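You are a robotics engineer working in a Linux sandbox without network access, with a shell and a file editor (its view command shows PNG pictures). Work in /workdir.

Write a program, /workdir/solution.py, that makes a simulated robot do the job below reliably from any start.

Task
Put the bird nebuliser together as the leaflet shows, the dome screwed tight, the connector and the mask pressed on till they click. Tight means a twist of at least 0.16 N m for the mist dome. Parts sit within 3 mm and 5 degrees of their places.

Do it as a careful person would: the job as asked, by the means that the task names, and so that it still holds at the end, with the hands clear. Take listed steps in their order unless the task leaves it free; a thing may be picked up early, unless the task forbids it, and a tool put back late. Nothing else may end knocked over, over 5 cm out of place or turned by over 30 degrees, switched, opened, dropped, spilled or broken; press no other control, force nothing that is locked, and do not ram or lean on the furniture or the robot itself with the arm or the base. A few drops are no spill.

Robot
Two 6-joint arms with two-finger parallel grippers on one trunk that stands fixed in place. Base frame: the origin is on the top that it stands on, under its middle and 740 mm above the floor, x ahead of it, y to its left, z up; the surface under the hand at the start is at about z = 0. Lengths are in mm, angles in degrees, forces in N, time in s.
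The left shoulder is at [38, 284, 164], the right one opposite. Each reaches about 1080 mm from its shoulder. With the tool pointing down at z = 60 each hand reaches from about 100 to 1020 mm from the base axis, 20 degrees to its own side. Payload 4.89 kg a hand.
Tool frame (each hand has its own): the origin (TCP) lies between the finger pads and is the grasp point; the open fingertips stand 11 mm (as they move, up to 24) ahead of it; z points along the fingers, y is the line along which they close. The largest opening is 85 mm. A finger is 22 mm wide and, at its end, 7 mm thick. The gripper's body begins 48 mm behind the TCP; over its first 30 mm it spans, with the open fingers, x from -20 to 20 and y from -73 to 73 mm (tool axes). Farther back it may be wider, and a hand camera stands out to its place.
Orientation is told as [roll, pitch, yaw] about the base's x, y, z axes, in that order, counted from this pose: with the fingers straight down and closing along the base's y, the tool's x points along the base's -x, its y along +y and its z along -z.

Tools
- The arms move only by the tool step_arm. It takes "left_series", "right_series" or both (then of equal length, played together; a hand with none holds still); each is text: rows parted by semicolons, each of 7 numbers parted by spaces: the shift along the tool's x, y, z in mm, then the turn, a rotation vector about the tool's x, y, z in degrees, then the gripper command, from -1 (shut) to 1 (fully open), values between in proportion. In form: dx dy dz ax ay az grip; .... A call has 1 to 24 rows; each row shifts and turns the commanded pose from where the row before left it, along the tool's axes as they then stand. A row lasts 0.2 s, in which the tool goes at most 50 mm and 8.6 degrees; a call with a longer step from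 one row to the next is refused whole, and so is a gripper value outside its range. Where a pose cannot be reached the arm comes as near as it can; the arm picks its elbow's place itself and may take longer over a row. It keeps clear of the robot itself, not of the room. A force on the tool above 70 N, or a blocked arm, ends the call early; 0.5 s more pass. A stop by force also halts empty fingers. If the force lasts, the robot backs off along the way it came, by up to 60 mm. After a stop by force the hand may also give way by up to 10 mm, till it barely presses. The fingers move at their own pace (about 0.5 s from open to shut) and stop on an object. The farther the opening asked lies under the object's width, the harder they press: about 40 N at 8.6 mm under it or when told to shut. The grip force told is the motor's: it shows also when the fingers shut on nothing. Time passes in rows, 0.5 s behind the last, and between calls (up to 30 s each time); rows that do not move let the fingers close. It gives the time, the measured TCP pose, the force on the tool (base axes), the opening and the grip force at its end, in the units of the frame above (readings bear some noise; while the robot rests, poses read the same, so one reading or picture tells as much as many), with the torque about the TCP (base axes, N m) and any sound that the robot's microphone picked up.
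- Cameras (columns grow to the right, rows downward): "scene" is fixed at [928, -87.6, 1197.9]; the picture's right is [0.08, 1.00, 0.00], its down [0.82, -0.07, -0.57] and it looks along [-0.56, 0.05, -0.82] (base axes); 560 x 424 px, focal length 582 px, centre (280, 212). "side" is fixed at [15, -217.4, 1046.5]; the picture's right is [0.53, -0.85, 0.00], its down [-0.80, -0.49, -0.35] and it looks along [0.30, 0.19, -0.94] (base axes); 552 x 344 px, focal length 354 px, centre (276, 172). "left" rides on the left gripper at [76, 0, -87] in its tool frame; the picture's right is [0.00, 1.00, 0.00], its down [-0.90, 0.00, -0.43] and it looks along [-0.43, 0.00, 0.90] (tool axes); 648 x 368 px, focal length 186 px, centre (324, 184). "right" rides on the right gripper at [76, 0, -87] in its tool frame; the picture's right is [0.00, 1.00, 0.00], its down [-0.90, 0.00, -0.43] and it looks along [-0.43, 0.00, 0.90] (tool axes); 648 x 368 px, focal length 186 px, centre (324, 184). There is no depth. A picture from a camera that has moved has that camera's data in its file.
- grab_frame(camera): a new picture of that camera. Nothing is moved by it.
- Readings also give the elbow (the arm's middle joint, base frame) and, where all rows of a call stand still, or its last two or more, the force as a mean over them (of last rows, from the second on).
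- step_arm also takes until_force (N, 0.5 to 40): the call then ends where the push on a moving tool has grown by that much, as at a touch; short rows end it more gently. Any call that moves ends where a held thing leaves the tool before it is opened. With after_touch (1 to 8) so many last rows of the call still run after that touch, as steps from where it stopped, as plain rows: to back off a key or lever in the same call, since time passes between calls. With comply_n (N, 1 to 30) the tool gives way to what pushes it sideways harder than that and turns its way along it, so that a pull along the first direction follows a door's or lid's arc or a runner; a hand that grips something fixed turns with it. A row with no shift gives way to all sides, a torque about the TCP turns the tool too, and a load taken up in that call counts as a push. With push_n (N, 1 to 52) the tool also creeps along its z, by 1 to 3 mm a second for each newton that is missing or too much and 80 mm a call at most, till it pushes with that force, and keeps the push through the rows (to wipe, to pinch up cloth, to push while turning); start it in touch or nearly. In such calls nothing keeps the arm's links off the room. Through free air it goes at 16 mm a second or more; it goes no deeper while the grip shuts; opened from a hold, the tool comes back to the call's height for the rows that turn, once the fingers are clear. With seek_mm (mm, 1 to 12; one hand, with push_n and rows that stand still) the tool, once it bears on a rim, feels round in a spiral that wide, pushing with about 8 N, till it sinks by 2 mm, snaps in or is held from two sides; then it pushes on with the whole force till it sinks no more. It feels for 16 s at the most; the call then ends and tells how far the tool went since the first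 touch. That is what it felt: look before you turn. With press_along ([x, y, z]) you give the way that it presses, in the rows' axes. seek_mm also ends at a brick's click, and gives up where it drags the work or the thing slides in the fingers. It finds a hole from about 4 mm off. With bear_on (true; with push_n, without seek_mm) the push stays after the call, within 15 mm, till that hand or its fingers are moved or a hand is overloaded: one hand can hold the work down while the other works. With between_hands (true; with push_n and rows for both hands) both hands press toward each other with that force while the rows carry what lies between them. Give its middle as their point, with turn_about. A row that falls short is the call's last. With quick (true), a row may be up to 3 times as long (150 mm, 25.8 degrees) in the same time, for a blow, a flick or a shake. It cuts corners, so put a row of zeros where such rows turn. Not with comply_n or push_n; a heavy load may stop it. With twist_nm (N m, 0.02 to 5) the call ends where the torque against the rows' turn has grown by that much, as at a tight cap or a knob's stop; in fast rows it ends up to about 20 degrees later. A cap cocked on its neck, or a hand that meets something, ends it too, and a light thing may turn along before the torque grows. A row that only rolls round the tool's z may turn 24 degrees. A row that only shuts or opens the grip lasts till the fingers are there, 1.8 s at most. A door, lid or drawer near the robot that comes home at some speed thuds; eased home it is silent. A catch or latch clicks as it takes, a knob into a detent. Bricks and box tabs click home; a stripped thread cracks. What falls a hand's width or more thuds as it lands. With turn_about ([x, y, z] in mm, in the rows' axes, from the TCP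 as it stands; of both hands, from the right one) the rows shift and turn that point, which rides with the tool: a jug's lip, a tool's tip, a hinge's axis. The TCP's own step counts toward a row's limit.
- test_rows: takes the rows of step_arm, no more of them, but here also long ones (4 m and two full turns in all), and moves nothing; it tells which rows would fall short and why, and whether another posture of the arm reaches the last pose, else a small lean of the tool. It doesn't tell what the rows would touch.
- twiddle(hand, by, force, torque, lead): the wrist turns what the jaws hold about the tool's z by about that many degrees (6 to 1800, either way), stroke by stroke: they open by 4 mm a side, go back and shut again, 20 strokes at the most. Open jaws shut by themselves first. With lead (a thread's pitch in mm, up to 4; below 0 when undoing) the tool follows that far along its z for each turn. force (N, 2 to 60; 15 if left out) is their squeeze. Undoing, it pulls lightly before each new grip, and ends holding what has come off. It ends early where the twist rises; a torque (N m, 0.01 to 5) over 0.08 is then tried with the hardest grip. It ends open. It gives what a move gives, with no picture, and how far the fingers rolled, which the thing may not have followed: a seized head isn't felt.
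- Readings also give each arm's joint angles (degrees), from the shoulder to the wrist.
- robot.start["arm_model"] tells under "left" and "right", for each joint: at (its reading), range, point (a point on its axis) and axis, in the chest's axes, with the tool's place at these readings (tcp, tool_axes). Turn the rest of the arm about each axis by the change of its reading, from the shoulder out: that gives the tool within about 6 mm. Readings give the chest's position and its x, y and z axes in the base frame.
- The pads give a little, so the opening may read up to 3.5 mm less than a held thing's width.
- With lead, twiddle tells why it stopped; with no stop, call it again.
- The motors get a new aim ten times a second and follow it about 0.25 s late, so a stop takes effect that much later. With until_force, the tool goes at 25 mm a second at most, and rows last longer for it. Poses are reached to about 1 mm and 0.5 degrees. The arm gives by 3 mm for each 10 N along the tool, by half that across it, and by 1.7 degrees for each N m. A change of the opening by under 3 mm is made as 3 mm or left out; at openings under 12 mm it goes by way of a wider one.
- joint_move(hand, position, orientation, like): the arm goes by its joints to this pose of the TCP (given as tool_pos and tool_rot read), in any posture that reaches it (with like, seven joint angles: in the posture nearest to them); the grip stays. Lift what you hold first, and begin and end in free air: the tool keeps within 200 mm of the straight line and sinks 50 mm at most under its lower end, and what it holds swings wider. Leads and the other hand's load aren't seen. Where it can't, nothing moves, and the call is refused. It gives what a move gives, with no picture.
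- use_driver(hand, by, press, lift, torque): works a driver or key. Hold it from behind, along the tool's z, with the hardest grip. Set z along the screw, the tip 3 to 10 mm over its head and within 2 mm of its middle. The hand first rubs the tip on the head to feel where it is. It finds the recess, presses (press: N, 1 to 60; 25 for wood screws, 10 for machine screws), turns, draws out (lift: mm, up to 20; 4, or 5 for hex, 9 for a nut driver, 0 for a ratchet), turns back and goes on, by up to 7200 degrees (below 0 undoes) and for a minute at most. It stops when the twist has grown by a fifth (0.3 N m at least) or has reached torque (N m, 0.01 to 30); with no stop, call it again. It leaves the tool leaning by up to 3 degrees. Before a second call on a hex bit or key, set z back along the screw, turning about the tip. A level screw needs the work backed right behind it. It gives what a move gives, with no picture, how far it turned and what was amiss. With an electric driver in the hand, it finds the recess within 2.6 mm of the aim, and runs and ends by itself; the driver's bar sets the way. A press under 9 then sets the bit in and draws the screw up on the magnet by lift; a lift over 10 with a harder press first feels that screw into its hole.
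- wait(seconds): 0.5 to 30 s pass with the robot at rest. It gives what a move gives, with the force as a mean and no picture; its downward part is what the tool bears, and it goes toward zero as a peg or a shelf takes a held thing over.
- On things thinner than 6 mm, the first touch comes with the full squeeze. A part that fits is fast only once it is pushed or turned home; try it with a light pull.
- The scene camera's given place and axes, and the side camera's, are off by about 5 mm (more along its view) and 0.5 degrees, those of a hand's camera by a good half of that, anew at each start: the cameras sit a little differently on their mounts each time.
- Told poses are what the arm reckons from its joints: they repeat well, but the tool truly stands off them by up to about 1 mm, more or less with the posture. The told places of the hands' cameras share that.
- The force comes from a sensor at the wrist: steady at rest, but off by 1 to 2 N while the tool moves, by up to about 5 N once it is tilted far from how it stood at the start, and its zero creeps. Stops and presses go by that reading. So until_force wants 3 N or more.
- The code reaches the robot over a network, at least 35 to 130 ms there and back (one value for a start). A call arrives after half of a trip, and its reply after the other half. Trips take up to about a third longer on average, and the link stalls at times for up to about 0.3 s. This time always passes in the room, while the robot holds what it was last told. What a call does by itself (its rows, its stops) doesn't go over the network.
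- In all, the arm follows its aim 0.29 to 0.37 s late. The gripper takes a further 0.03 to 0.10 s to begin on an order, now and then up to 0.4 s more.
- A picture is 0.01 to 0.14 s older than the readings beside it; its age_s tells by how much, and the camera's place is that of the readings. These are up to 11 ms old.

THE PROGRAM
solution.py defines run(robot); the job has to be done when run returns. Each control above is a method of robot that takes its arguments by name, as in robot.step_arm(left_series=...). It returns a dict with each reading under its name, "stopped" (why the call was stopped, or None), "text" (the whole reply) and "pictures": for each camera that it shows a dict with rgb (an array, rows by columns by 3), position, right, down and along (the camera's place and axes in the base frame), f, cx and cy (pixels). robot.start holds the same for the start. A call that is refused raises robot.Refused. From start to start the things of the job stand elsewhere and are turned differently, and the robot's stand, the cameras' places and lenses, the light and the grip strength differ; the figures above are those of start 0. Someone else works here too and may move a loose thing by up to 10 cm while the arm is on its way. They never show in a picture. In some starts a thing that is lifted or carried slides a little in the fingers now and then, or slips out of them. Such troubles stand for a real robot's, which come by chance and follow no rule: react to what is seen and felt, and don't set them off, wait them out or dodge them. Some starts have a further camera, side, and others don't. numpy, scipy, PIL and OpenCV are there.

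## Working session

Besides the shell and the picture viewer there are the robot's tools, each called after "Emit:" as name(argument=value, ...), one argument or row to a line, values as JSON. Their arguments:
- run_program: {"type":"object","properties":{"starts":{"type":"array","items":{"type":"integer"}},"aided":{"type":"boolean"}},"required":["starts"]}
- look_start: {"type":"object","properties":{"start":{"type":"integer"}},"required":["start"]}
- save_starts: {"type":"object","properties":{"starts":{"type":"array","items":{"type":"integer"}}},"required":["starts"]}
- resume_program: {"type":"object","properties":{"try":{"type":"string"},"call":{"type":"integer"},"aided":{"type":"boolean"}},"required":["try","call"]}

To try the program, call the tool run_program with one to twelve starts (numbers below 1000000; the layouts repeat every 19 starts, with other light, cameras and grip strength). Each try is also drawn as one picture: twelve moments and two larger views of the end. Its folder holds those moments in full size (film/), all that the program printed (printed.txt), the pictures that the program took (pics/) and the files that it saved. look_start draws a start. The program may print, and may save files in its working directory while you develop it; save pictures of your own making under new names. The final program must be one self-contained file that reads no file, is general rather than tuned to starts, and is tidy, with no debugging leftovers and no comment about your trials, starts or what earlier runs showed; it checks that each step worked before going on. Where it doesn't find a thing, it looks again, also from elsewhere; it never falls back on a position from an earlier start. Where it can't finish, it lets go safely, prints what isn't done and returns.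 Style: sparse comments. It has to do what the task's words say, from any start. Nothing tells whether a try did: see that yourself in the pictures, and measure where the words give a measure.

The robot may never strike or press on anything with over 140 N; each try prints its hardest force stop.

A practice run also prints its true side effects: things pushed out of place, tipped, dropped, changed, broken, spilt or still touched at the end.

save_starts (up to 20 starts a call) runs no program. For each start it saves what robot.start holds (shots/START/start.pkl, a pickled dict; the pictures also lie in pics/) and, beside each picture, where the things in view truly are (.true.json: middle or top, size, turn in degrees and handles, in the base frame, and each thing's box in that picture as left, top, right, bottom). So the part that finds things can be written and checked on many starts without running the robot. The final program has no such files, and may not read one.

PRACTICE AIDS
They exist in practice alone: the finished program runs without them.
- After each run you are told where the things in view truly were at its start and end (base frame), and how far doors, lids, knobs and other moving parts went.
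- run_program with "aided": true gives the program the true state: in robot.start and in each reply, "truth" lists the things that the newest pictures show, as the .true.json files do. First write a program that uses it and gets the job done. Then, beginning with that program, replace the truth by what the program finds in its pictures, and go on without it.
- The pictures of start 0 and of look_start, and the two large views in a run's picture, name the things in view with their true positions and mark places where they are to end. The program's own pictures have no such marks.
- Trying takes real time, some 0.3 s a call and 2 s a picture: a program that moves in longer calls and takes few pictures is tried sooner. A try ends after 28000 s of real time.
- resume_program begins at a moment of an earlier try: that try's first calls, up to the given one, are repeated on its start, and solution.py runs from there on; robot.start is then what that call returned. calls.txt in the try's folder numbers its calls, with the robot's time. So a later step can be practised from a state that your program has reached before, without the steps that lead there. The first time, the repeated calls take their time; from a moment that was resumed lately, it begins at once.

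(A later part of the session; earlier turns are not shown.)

View /workdir/tmp/scenes1.png

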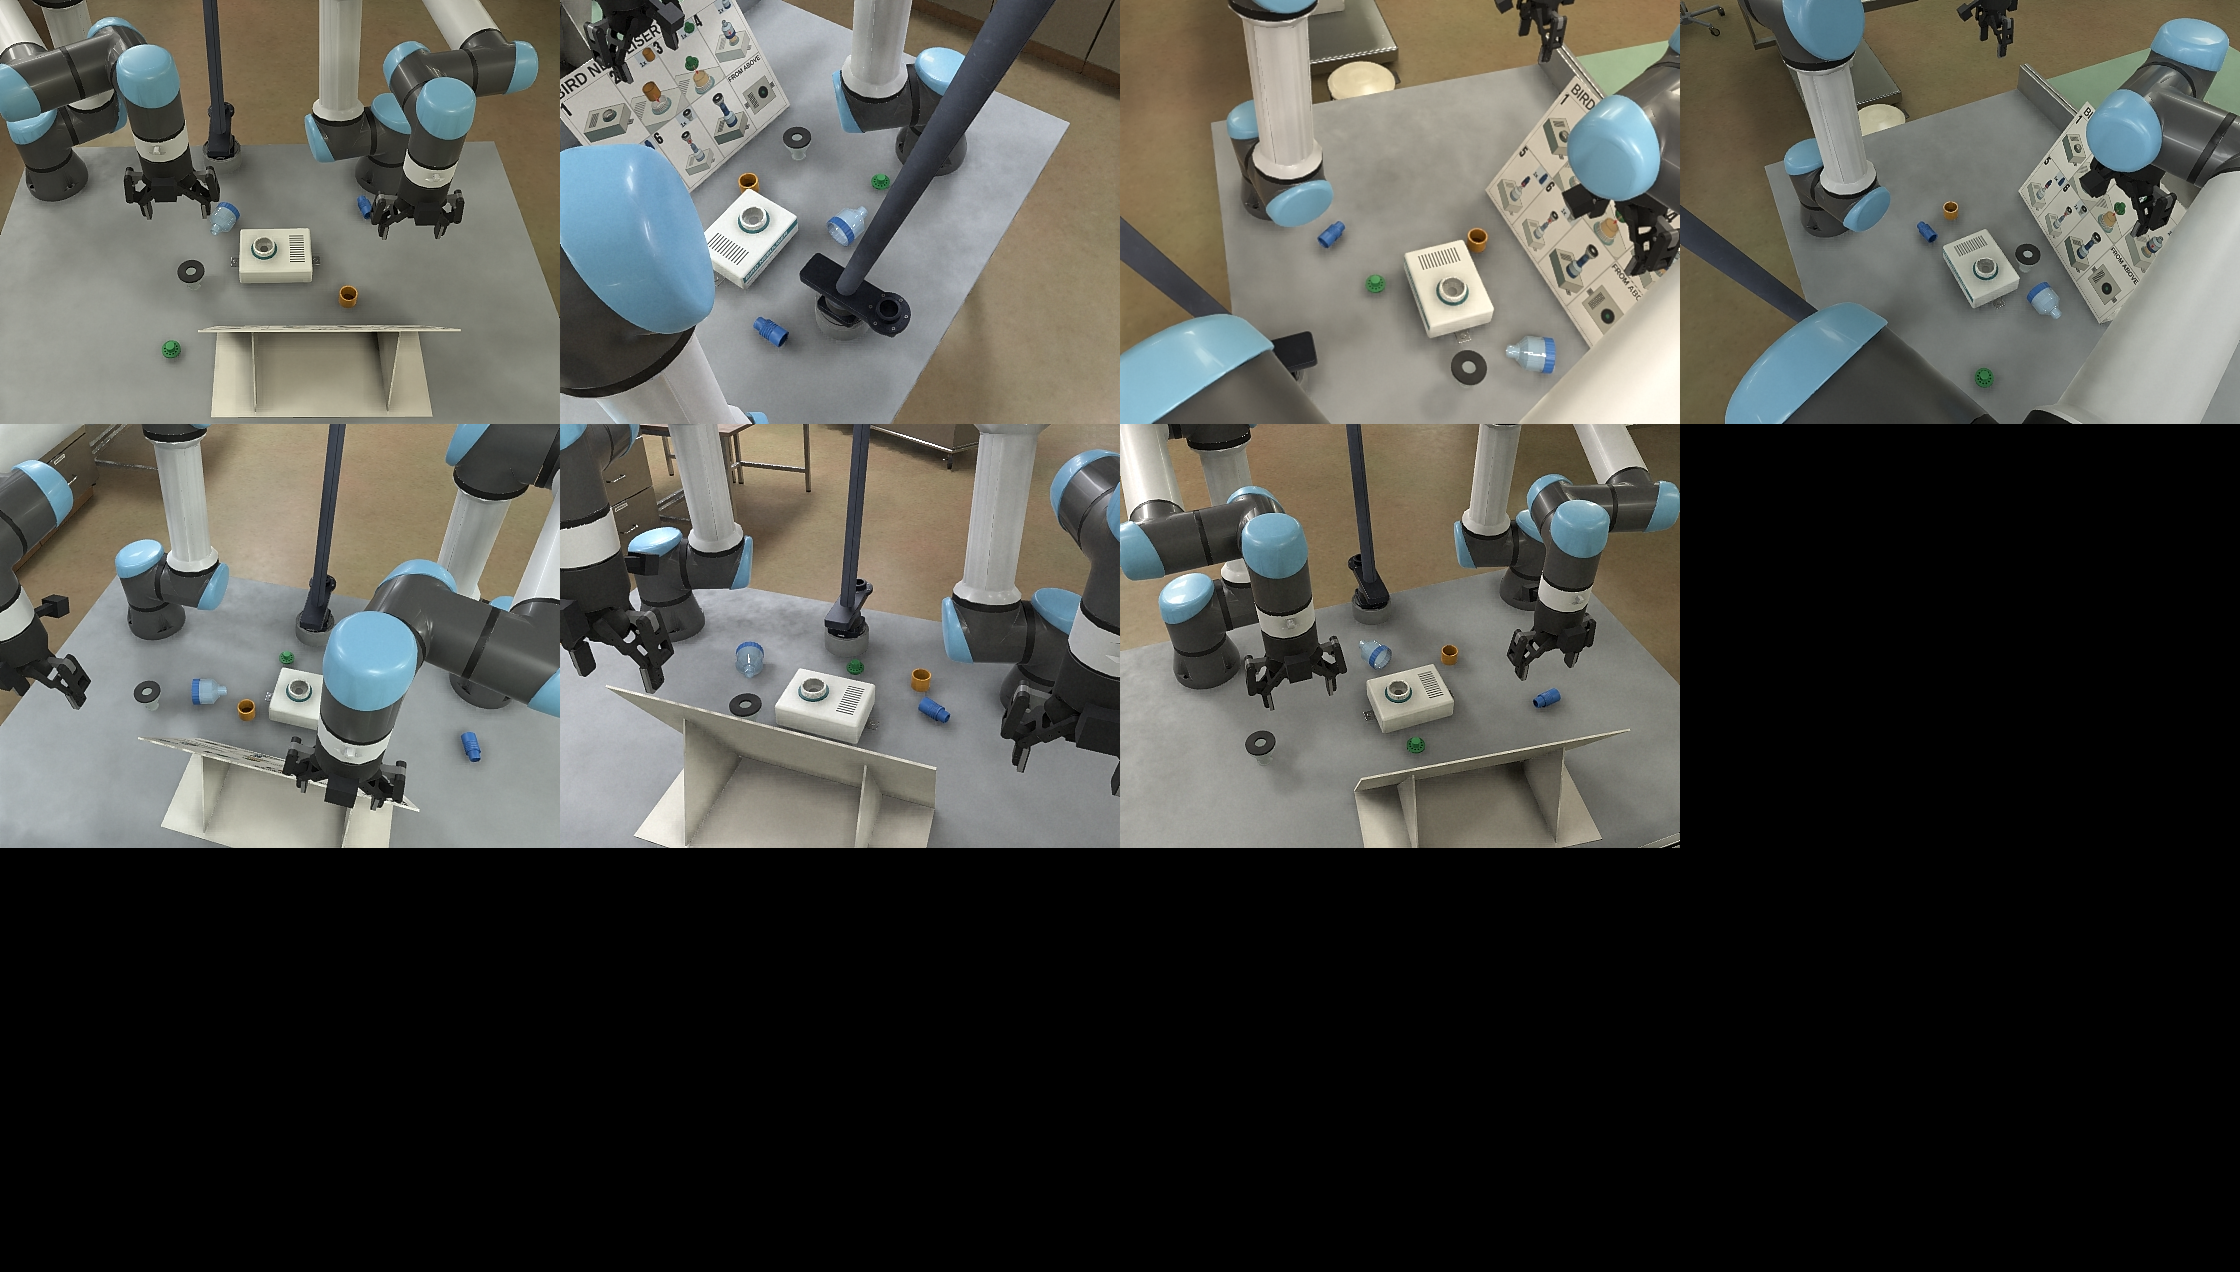

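View /workdir/tmp/sides.png

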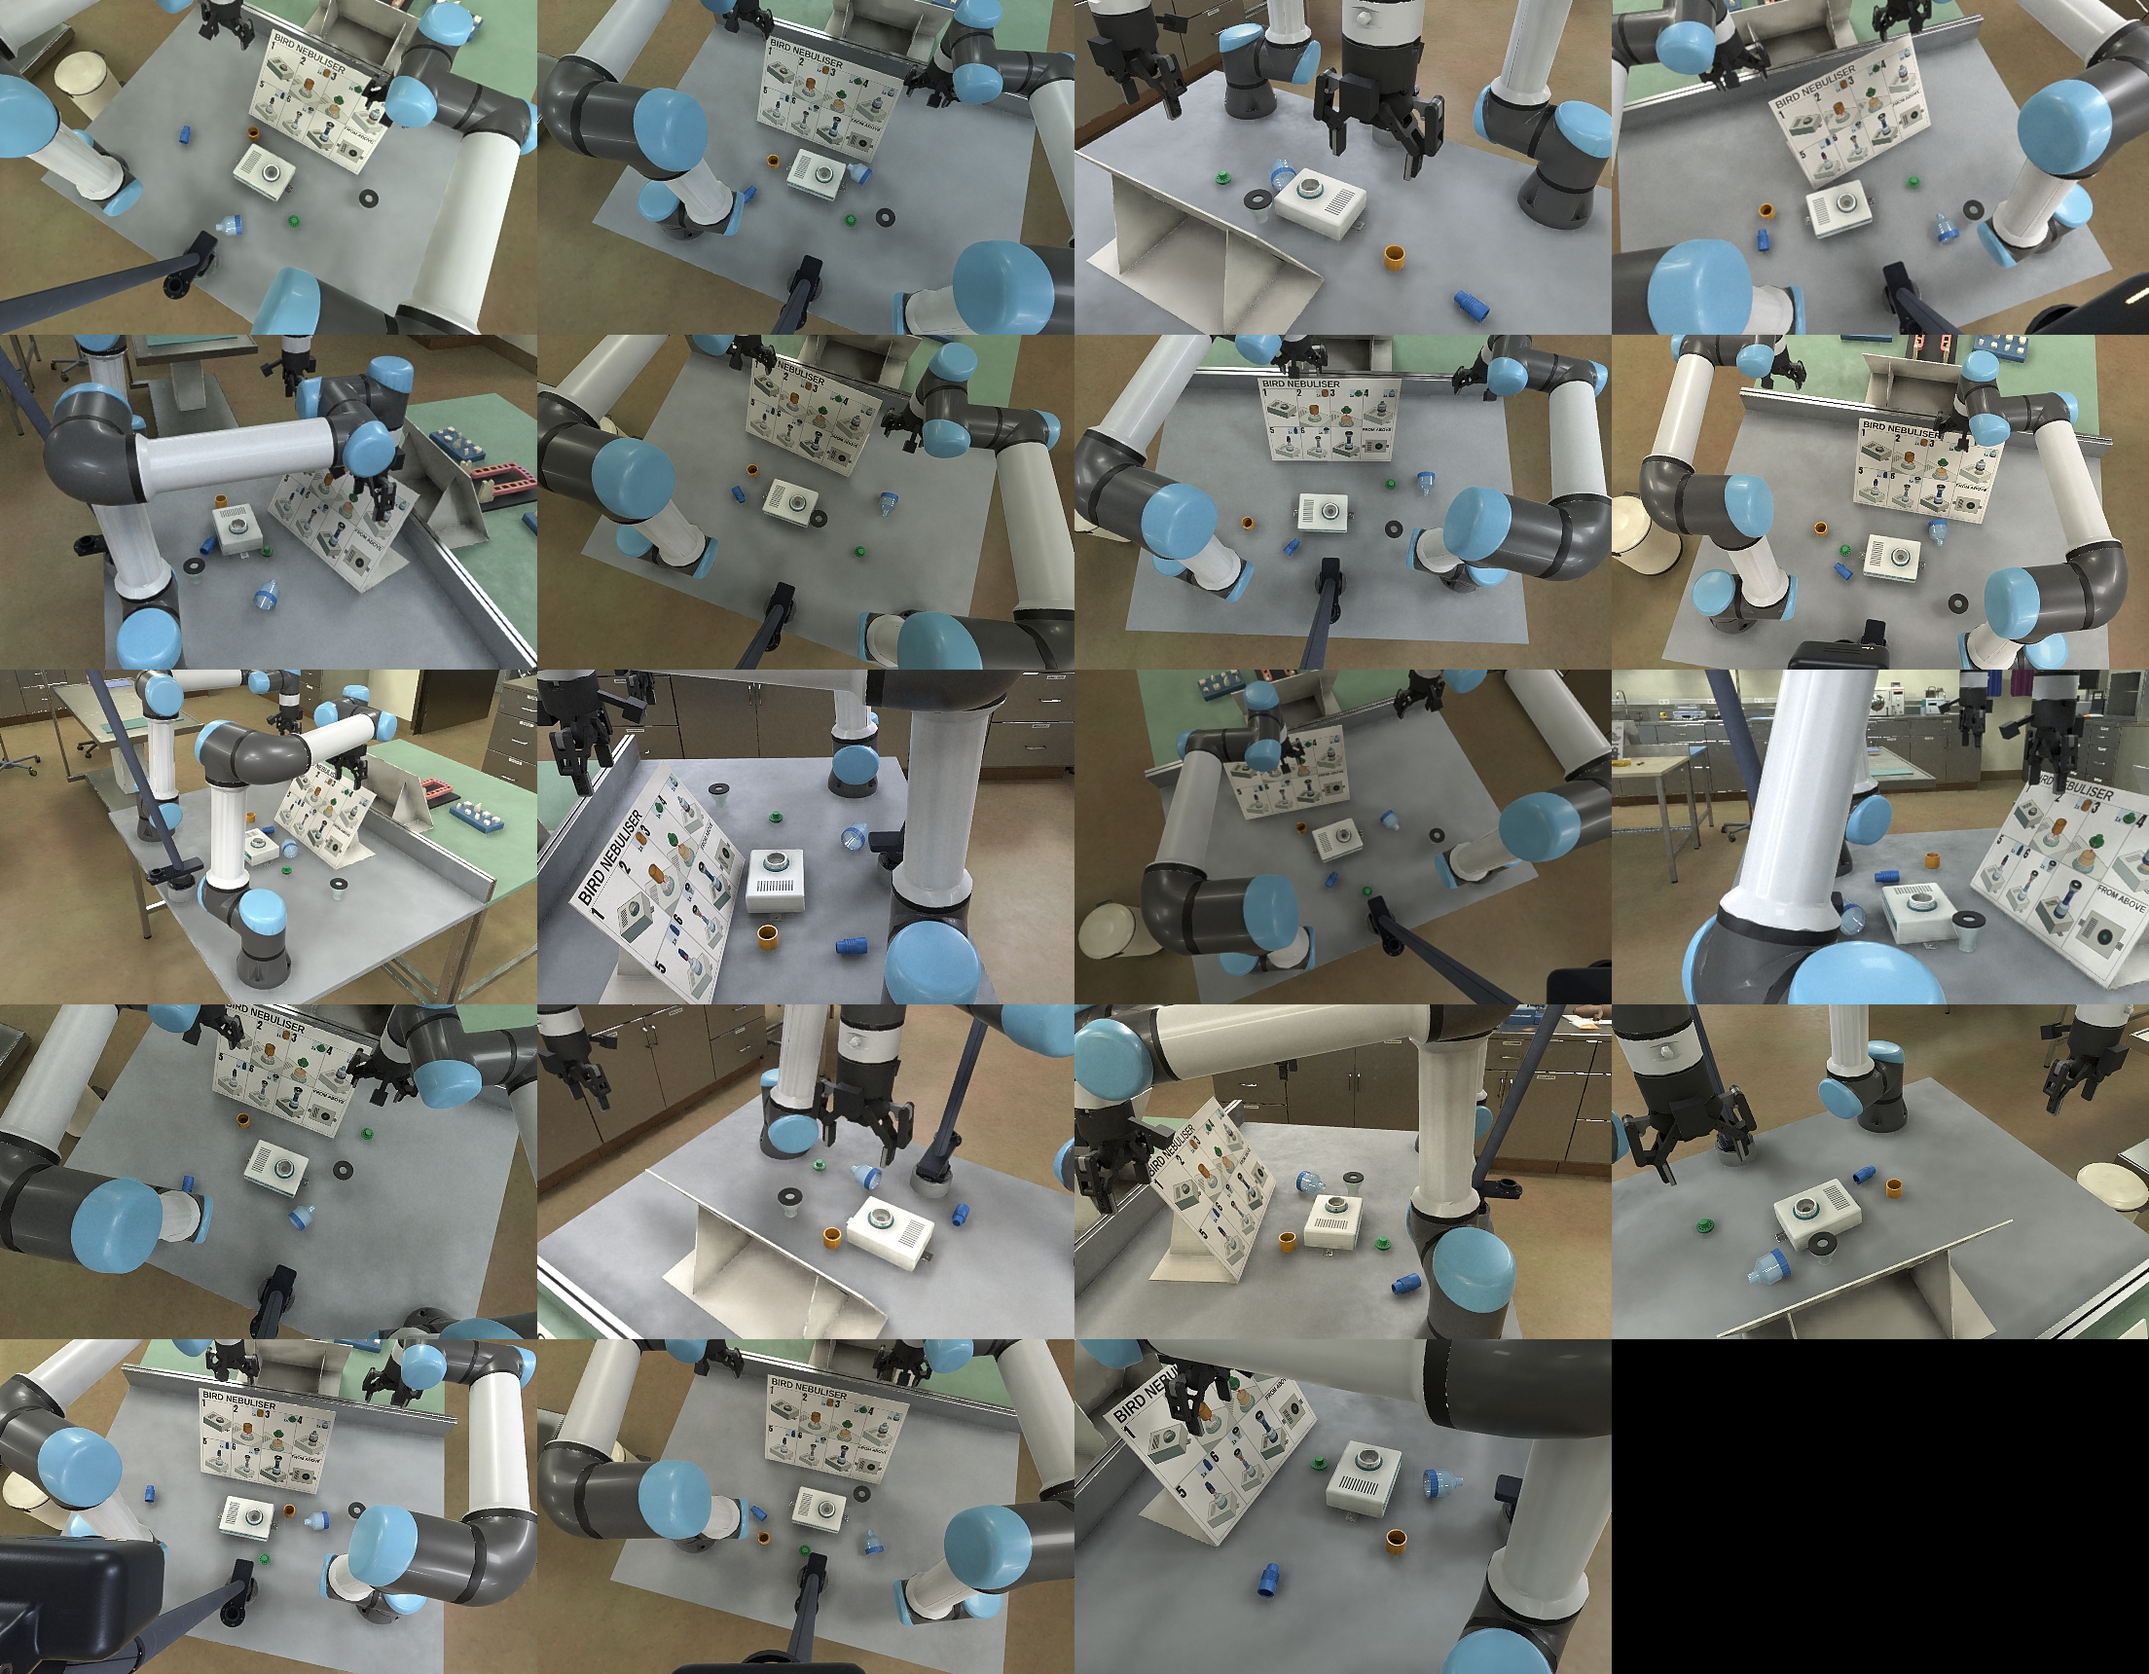

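```bash
cd /workdir; mkdir -p dev; cat > dev/basic.py <<'EOF'
import math, time, pickle, json, os
import numpy as np
from scipy.spatial.transform import Rotation as Rot
R0 = np.diag([-1.0, 1.0, -1.0])
def rpy2R(rpy): return Rot.from_euler('xyz', rpy, degrees=True).as_matrix() @ R0
def R2rpy(R): return Rot.from_matrix(R @ R0).as_euler('xyz', degrees=True)
def rot(ax, deg): return Rot.from_rotvec(np.radians(deg)*np.asarray(ax,float)/np.linalg.norm(ax)).as_matrix()
class B:
    def __init__(s, robot):
        s.r=robot; s.last=robot.start; s.g={'left':1.0,'right':1.0}; s.n=0; s.log=[]
    def pose(s,h): return np.array(s.last[h+'_tool_pos'],float), rpy2R(s.last[h+'_tool_rot'])
    def rows(s,h,p,R,step=45,ang=8,g=None,p0=None,Ra=None):
        if p0 is None: p0,Ra=s.pose(h)
        g=s.g[h] if g is None else g
        p=np.asarray(p,float)
        rv=Rot.from_matrix(Ra.T@R).as_rotvec()
        n=max(1,int(math.ceil(max(np.linalg.norm(p-p0)/step,np.degrees(np.linalg.norm(rv))/ang))))
        out=[]
        for i in range(n):
            Ri=Ra@Rot.from_rotvec(rv*i/n).as_matrix()
            out.append([*(Ri.T@(p-p0)/n),*np.degrees(rv/n),g])
        return out
    def run(s,h,rows,**kw):
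        for i in range(0,len(rows),24):
            txt=';'.join(' '.join('%.3f'%v for v in r) for r in rows[i:i+24])
            s.last=s.r.step_arm(**{h+'_series':txt},**kw)
            if s.last['stopped']: print('STOP',s.last['stopped']); break
        return s.last
    def move(s,h,p,R,step=45,ang=8,g=None,**kw):
        if g is not None: s.g[h]=g
        return s.run(h,s.rows(h,p,R,step,ang),**kw)
    def grip(s,h,w):
        s.g[h]=w/42.5-1
        return s.run(h,[[0,0,0,0,0,0,s.g[h]]])
    def snap(s,cam,name):
        r=s.r.grab_frame(camera=cam)
        pic=r['pictures'][cam]
        d={k:(np.array(v) if k=='rgb' else v) for k,v in pic.items()}
        d['state']={k:v for k,v in s.last.items() if k not in('pictures','text')}
        d['truth']=r.get('truth')
        pickle.dump(d,open(name+'.pkl','wb'))
        from PIL import Image
        Image.fromarray(d['rgb']).save(name+'.png')
        return d
    def lookat(s,h,cam,target,yaw=None):
        pass
CAM=np.array([76,0,-87.]); ALONG=np.array([-0.431,0,0.902])
def view_pose(target,dist,yaw,pitch):
    R=rot([0,0,1],yaw)@rot([0,1,0],pitch)@R0
    c=np.asarray(target,float)-dist*R@ALONG
    return c-R@CAM,R
EOF
cat > solution.py <<'EOF'
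import sys,os,time
def run(robot):
    print(os.getcwd(), os.listdir('.'), sys.version)
    print(os.path.exists('/workdir/dev/basic.py'))
    print([m for m in dir(robot) if not m.startswith('_')])
    print(robot.start.get('truth'))
    t=time.time()
    r=robot.step_arm(right_series='0 0 -30 0 0 0 1')
    print(time.time()-t, r.keys(), type(r['pictures']), list(r['pictures']))
    print(r['text'])
    t=time.time()
    r=robot.grab_frame(camera='right')
    print(time.time()-t, r.keys(), list(r['pictures']), r['text'])
    t=time.time()
    r=robot.test_rows(right_series='0 0 -30 0 0 0 1; 500 0 0 0 0 0 1')
    print(time.time()-t, r.keys(), r['text'])
    t=time.time()
    r=robot.wait(seconds=0.5)
    print(time.time()-t, r.keys(), r['text'])
EOF
```

```text
(no output)
```

Emit:
run_program(
  starts=[0],
  aided=true,
)

```text
start 0: the program ran to its end; ended at 3 s after 4 calls; force stops 0; side effects: none; picture: runs/003_start0/film.png
truly, at the start (base frame, mm): medicine cup middle [428.0, 89.0, 16.0], turned 155.0 degrees; mist baffle middle [244.0, -172.0, 13.0], turned 22.0 degrees; mist dome middle [127.0, -14.0, 29.0], turned 129.0 degrees; ribbed connector middle [307.0, 281.0, 15.0], turned 25.0 degrees; beak mask middle [410.0, -330.0, 30.0], turned -117.0 degrees; leaflet middle [582.0, -63.0, 133.0], turned -91.0 degrees
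truly, at the end (base frame, mm): medicine cup middle [428.0, 89.0, 16.0], turned 155.0 degrees; mist baffle middle [244.0, -172.0, 13.0], turned 22.0 degrees; mist dome middle [127.0, -14.0, 29.0], turned 129.0 degrees; ribbed connector middle [307.0, 281.0, 15.0], turned 25.0 degrees; beak mask middle [410.0, -330.0, 30.0], turned -117.0 degrees; leaflet middle [582.0, -63.0, 133.0], turned -91.0 degrees
_ft_torque', 'left_grip_width', 'left_gripper_force', 'left_joint angles', 'left_elbow', 'right_tool_pos', 'right_tool_rot', 'right_ft_force', 'right_ft_torque', 'right_grip_width', 'right_gripper_force', 'right_joint angles', 'right_elbow', "right joints allow a turn about the tool's z of", 'chest position', 'chest axes', 'truth', 'pictures']) <class 'dict'> []
time: 1.4
left_tool_pos: [520.5, 209.1, 303.6]
left_tool_rot: [-0.1, 0.0, -0.1]
left_ft_force: [0.0, 0.0, 0.1]
left_ft_torque: [-0.01, 0.0, 0.0]
left_grip_width: 85.0
left_gripper_force: 0.2
left_joint angles: [9.2, -0.2, 0.0, 96.5, 96.4, 90.0, 9.1]
left_elbow: [56.8, 413.1, 588.8]
right_tool_pos: [503.8, -246.7, 372.8]
right_tool_rot: [0.0, 0.0, 0.0]
right_ft_force: [0.3, 0.2, -0.2]
right_ft_torque: [-0.02, 0.07, -0.02]
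right_grip_width: 85.0
right_gripper_force: 0.0
right_joint angles: [5.0, -4.6, 0.0, 90.6, 86.1, 90.0, 5.0]
right_elbow: [25.3, -415.9, 588.0]
right joints allow a turn about the tool's z of: [170.0, -180.0]
chest position: [-0.1, 0.0, 164.0]
chest axes: [[1.0, 0.0, 0.0], [0.0, 1.0, 0.0], [0.0, 0.0, 1.0]]
0.5702424049377441 dict_keys(['stopped', 'text', 'taken', 'truth', 'pictures']) ['right'] taken
0.12162399291992188 dict_keys(['stopped', 'text', 'every row is in reach', 'truth', 'pictures']) every row is in reach
0.7132372856140137 dict_keys(['stopped', 'text', 'time', 'left_tool_pos', 'left_tool_rot', 'left_ft_force', 'left_mean force', 'left_ft_torque', 'left_grip_width', 'left_gripper_force', 'left_joint angles', 'left_elbow', 'right_tool_pos', 'right_tool_rot', 'right_ft_force', 'right_mean force', 'right_ft_torque', 'right_grip_width', 'right_gripper_force', 'right_joint angles', 'right_elbow', 'chest position', 'chest axes', 'truth', 'pictures']) time: 2.6
left_tool_pos: [520.5, 209.1, 303.6]
left_tool_rot: [0.0, 0.0, -0.1]
left_ft_force: [0.2, 0.0, -0.1]
left_mean force: [0.02, 0.0, -0.09]
left_ft_torque: [0.0, 0.02, 0.0]
left_grip_width: 85.0
left_gripper_force: 0.1
left_joint angles: [9.2, -0.2, 0.0, 96.5, 96.4, 90.0, 9.1]
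left_elbow: [56.8, 413.1, 588.8]
right_tool_pos: [503.8, -246.7, 372.7]
right_tool_rot: [0.0, 0.0, 0.0]
right_ft_force: [0.2, -0.1, -0.4]
right_mean force: [0.23, 0.18, -0.19]
right_ft_torque: [0.03, 0.05, -0.02]
right_grip_width: 85.0
right_gripper_force: 0.0
right_joint angles: [5.0, -4.6, 0.0, 90.6, 86.1, 90.0, 5.0]
right_elbow: [25.3, -415.9, 588.0]
chest position: [-0.1, 0.0, 164.0]
chest axes: [[1.0, 0.0, 0.0], [0.0, 1.0, 0.0], [0.0, 0.0, 1.0]]
```

```bash
cd /workdir; ls -R runs/003_start0; head -c 3000 runs/003_start0/printed.txt; cat runs/003_start0/calls.txt
```

```text
runs/003_start0:
calls.txt
film
film.png
pics
printed.txt
solution.py

runs/003_start0/film:
00_0s.png
01_0s.png
02_0s.png
03_0s.png
04_0s.png
05_0s.png
06_3s.png
07_3s.png
08_3s.png
09_3s.png
10_3s.png
11_3s.png

runs/003_start0/pics:
000_left.json
000_left.png
000_right.json
000_right.png
000_scene.json
000_scene.png
000_side.json
000_side.png
002_right.json
002_right.png
/workdir/runs/003_start0 ['.link', 'solution.py', 'printed.txt', 'pics'] 3.13.15 (main, Aug  5 2026, 12:25:43) [GCC 15.3.0]
True
['Refused', 'start']
[{'name': 'medicine cup', 'centre': [428.0, 89.0, 16.0], 'size': [38.0, 38.0, 32.0], 'yaw': 155.0, 'tilt': 0, 'foot_top_z': [0.0, 32.0]}, {'name': 'mist baffle', 'centre': [244.0, -172.0, 13.0], 'size': [38.0, 38.0, 25.0], 'yaw': 22.0, 'tilt': 0, 'foot_top_z': [0.0, 25.0]}, {'name': 'mist dome', 'centre': [127.0, -14.0, 29.0], 'size': [57.0, 57.0, 74.0], 'yaw': 129.0, 'tilt': 90, 'foot_top_z': [0.0, 57.0]}, {'name': 'ribbed connector', 'centre': [307.0, 281.0, 15.0], 'size': [30.0, 30.0, 56.0], 'yaw': 25.0, 'tilt': 90, 'foot_top_z': [0.0, 30.0]}, {'name': 'beak mask', 'centre': [410.0, -330.0, 30.0], 'size': [58.0, 58.0, 59.0], 'yaw': -117.0, 'tilt': 0, 'foot_top_z': [0.0, 59.0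]}, {'name': 'leaflet', 'centre': [582.0, -63.0, 133.0], 'size': [420.0, 193.0, 265.0], 'yaw': -91.0, 'tilt': 0, 'foot_top_z': [0.0, 265.0]}]
1.0638341903686523 dict_keys(['stopped', 'text', 'time', 'left_tool_pos', 'left_tool_rot', 'left_ft_force', 'left_ft_torque', 'left_grip_width', 'left_gripper_force', 'left_joint angles', 'left_elbow', 'right_tool_pos', 'right_tool_rot', 'right_ft_force', 'right_ft_torque', 'right_grip_width', 'right_gripper_force', 'right_joint angles', 'right_elbow', "right joints allow a turn about the tool's z of", 'chest position', 'chest axes', 'truth', 'pictures']) <class 'dict'> []
time: 1.4
left_tool_pos: [520.5, 209.1, 303.6]
left_tool_rot: [-0.1, 0.0, -0.1]
left_ft_force: [0.0, 0.0, 0.1]
left_ft_torque: [-0.01, 0.0, 0.0]
left_grip_width: 85.0
left_gripper_force: 0.2
left_joint angles: [9.2, -0.2, 0.0, 96.5, 96.4, 90.0, 9.1]
left_elbow: [56.8, 413.1, 588.8]
right_tool_pos: [503.8, -246.7, 372.8]
right_tool_rot: [0.0, 0.0, 0.0]
right_ft_force: [0.3, 0.2, -0.2]
right_ft_torque: [-0.02, 0.07, -0.02]
right_grip_width: 85.0
right_gripper_force: 0.0
right_joint angles: [5.0, -4.6, 0.0, 90.6, 86.1, 90.0, 5.0]
right_elbow: [25.3, -415.9, 588.0]
right joints allow a turn about the tool's z of: [170.0, -180.0]
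chest position: [-0.1, 0.0, 164.0]
chest axes: [[1.0, 0.0, 0.0], [0.0, 1.0, 0.0], [0.0, 0.0, 1.0]]
0.5702424049377441 dict_keys(['stopped', 'text', 'taken', 'truth', 'pictures']) ['right'] taken
0.12162399291992188 dict_keys(['stopped', 'text', 'every row is in reach', 'truth', 'pictures']) every row is in reach
0.7132372856140137 dict_keys(['stopped', 'text', 'time', 'left_tool_pos', 'left_tool_rot', 'left_ft_force', 'left_mean force', 'left_ft_torque', 'left_grip_width', 'left_gripper_force', 'left_joint angles', 'left_elbow', 'right_tool_pos', 'right_tool_rot', 'right_ft_force', 'right_mean force', 'right_ft_torque', 'right_grip_width', 'right_gripper_force', 'right_joint angles', 'right_elbow', 'chest position', 'chest axes', 'truth', 'pictures']) time: 2.6
left_tool_pos: [520.5, 209.1, 303.6]
left_tool_rot: [0.0, 0.0, -0.1]
left_ft_force: [0.2, 0.0, -0.1]
left_mean force: [0.02, 0.0, -0.09]
le1 1.4 s step_arm
2 1.5 s grab_frame
3 1.5 s test_rows
4 2.6 s wait
```

```bash
cd /workdir; cat > solution.py <<'EOF'
import sys
sys.path.insert(0,'/workdir/dev')
from basic import *
def run(robot):
    b=B(robot); h='right'
    p,R=b.pose('left'); b.move('left',[420,420,350],R)
    b.move(h,[400,-150,340],R0)
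    k=0
    for tgt,d,yaw,pitch in [([560,-63,200],260,0,-40),([540,20,160],190,0,-50),([540,-150,160],190,0,-50),([520,20,90],180,0,-35),([520,-150,90],180,0,-35)]:
        p,R=view_pose(tgt,d,yaw,pitch)
        b.move(h,p,R); print(p,b.pose(h)[0]); b.snap(h,'leaf%d'%k); k+=1
    b.move(h,[330,-20,200],R0); b.snap(h,'comp0')
    b.move(h,[370,-20,110],R0); b.snap(h,'comp1')
    b.move(h,[330,-20,110],R0); b.snap(h,'comp2')
    b.move(h,[330,-120,150],R0)
    b.move(h,[260,-172,60],R0); b.snap(h,'baf0')
    b.move(h,[260,-172,160],R0)
    b.move(h,[410,-330,160],R0)
    b.move(h,[410,-330,90],R0); b.snap(h,'mask0')
    p,R=view_pose([410,-330,30],170,0,-45); b.move(h,[330,-330,150],R);b.move(h,p,R); b.snap(h,'mask1')
    b.move(h,[330,-330,200],R0)
    h='left'
    b.move(h,[307,281,150],R0)
    b.move(h,[320,281,60],R0); b.snap(h,'con0')
    b.move(h,[320,281,150],R0)
    b.move(h,[400,89,150],R0)
    b.move(h,[410,89,75],R0); b.snap(h,'cup0')
    b.move(h,[400,89,200],R0)
    b.move(h,[200,-14,200],R0); b.snap(h,'dome0')
    b.move(h,[200,-14,100],R0); b.snap(h,'dome1')
    b.move(h,[200,-14,200],R0)
EOF
```

```text
(no output)
```

Emit:
run_program(
  starts=[0],
  aided=true,
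)

```text
start 0: the program ran to its end; ended at 40 s after 42 calls; force stops 0; side effects: none; picture: runs/004_start0/film.png
truly, at the start (base frame, mm): medicine cup middle [428.0, 89.0, 16.0], turned 155.0 degrees; mist baffle middle [244.0, -172.0, 13.0], turned 22.0 degrees; mist dome middle [127.0, -14.0, 29.0], turned 129.0 degrees; ribbed connector middle [307.0, 281.0, 15.0], turned 25.0 degrees; beak mask middle [410.0, -330.0, 30.0], turned -117.0 degrees; leaflet middle [582.0, -63.0, 133.0], turned -91.0 degrees
truly, at the end (base frame, mm): medicine cup middle [428.0, 89.0, 16.0], turned 155.0 degrees; mist baffle middle [163.0, -220.0, 13.0], turned 22.0 degrees; mist dome middle [127.0, -14.0, 29.0], turned 129.0 degrees; ribbed connector middle [307.0, 281.0, 15.0], turned 25.0 degrees; beak mask middle [410.0, -330.0, 30.0], turned -117.0 degrees; leaflet middle [582.0, -63.0, 133.0], turned -91.0 degrees
[437.5524092  -63.         289.82795504] [438.  -62.8 290.1]
[471.57515087  20.         209.72641674] [471.1  20.  209.7]
[ 471.57515087 -150.          209.72641674] [ 471.4 -150.3  209.5]
[475.48101953  20.         150.82504729] [475.5  20.7 150.8]
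[ 475.48101953 -150.          150.82504729] [ 475.4 -150.3  149.5]
```

```bash
cd /workdir; cat > dev/mont.py <<'EOF'
import sys
from PIL import Image, ImageDraw
def mont(out, files, cols=2, scale=1.0, rot=0, crop=None):
    ims=[]
    for f in files:
        im=Image.open(f).convert('RGB')
        if crop: im=im.crop(crop)
        if rot: im=im.rotate(rot,expand=True)
        im=im.resize((int(im.width*scale),int(im.height*scale)),Image.BICUBIC)
        ImageDraw.Draw(im).text((3,3),'/'.join(f.split('/')[-3:]).replace('pics/',''),fill=(255,255,0))
        ims.append(im)
    W=max(i.width for i in ims);H=max(i.height for i in ims)
    rows=(len(ims)+cols-1)//cols
    m=Image.new('RGB',(W*cols,H*rows))
    for k,i in enumerate(ims): m.paste(i,((k%cols)*W,(k//cols)*H))
    m.save(out)
if __name__=='__main__':
    import argparse
    a=argparse.ArgumentParser(); a.add_argument('out'); a.add_argument('files',nargs='+'); a.add_argument('-c',type=int,default=2); a.add_argument('-s',type=float,default=1); a.add_argument('-r',type=int,default=0); a.add_argument('--crop',type=int,nargs=4)
    x=a.parse_args(); mont(x.out,x.files,x.c,x.s,x.r,x.crop)
EOF
cd runs/004_start0; python3 ../../dev/mont.py ../../tmp/a.png leaf1.png leaf2.png leaf3.png leaf4.png -r 180 -s 1.6; python3 ../../dev/mont.py ../../tmp/b.png comp0.png comp1.png comp2.png mask0.png mask1.png con0.png cup0.png dome0.png dome1.png -c 3 -s 1.1
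```

```text
(no output)
```

View /workdir/tmp/a.png

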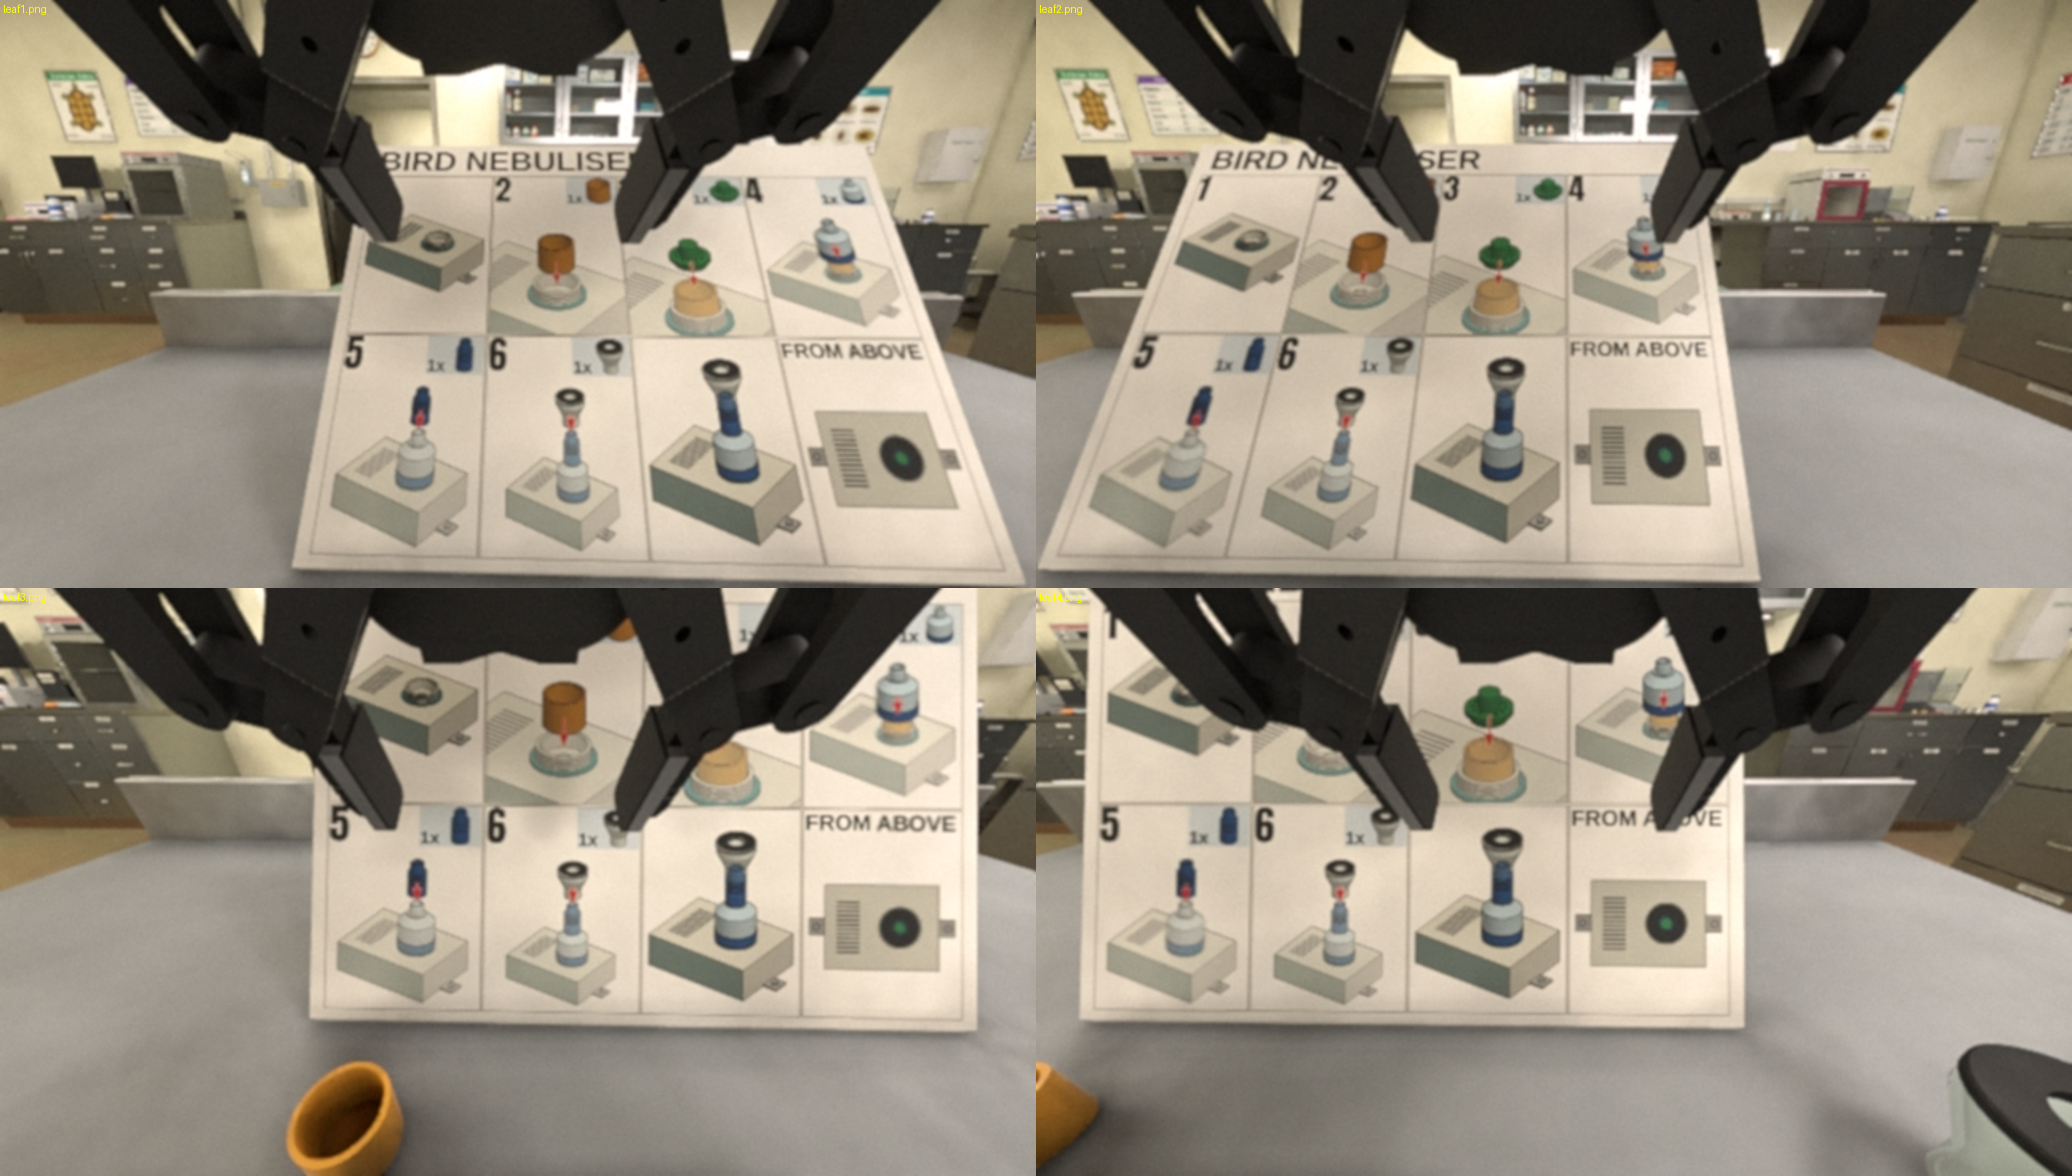

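View /workdir/tmp/b.png

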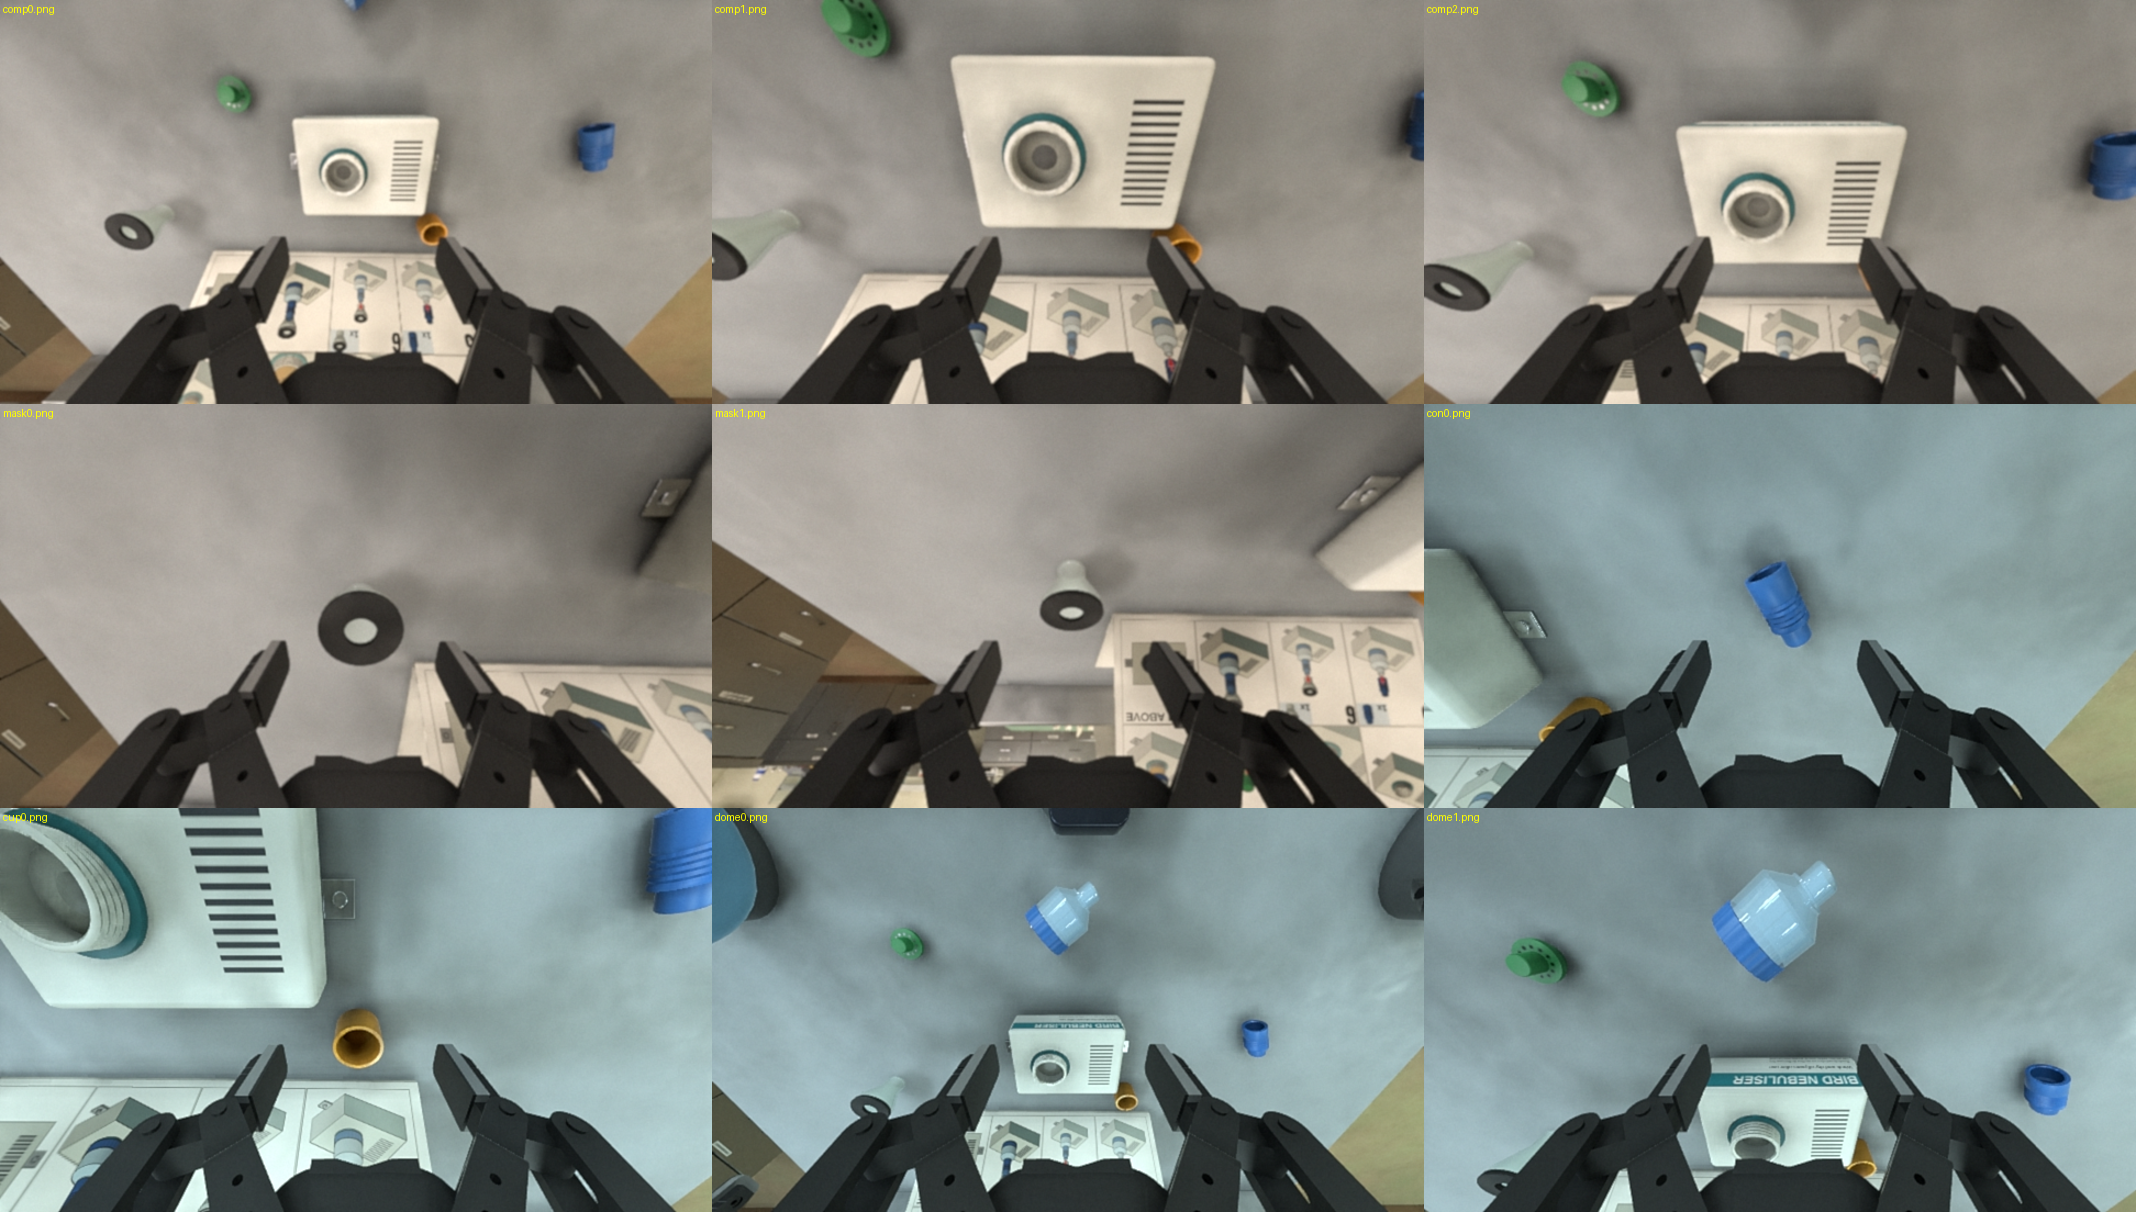

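```bash
cd /workdir; cat > solution.py <<'EOF'
import sys
sys.path.insert(0,'/workdir/dev')
from basic import *
def RZ(y,pitch=0): return rot([0,0,1],y)@rot([0,1,0],pitch)@R0
def run(robot):
    b=B(robot)
    b.move('left',[400,420,380],R0)
    b.move('right',[400,-420,380],R0)
    N=np.array([335,-22,0.])
    for h,s in (('right',1),('left',-1)):
        k=0
        b.move(h,N+[0,0,300],R0)
        for yaw,z,back,pitch in [(0,220,0,0),(0,110,15,0),(60*s,110,15,0),(120*s,110,15,0),(175*s,110,15,0),(175*s,200,0,0),(90*s,200,0,0),(0,100,-20,20),(-60*s,110,15,0),(-110*s,110,15,0),(-90*s,200,0,0),(0,90,-10,-30),(0,150,70,0)]:
            R=RZ(yaw,pitch)
            p=N+[0,0,z]-back*RZ(yaw)[:,0]
            cur=b.last[h+'_tool_rot'][2]
            if abs(cur-yaw)>150: b.move(h,p,RZ((cur+yaw)/2))
            b.move(h,p,R); b.snap(h,'cal_%s_%02d'%(h,k)); k+=1
            print(h,yaw,p,b.pose(h)[0],b.last[h+'_joint angles'])
        b.move(h,N+[0,0,300],R0)
        for w in (85,60,40,20,0):
            b.grip(h,w); b.snap(h,'fing_%s_%02d'%(h,w)); print(w,b.last[h+'_grip_width'],b.last[h+'_gripper_force'])
        b.grip(h,85)
        b.move(h,[400,-420*s,380],R0)
    b.snap('scene','scene'); b.snap('side','side')
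EOF
```

```text
(no output)
```

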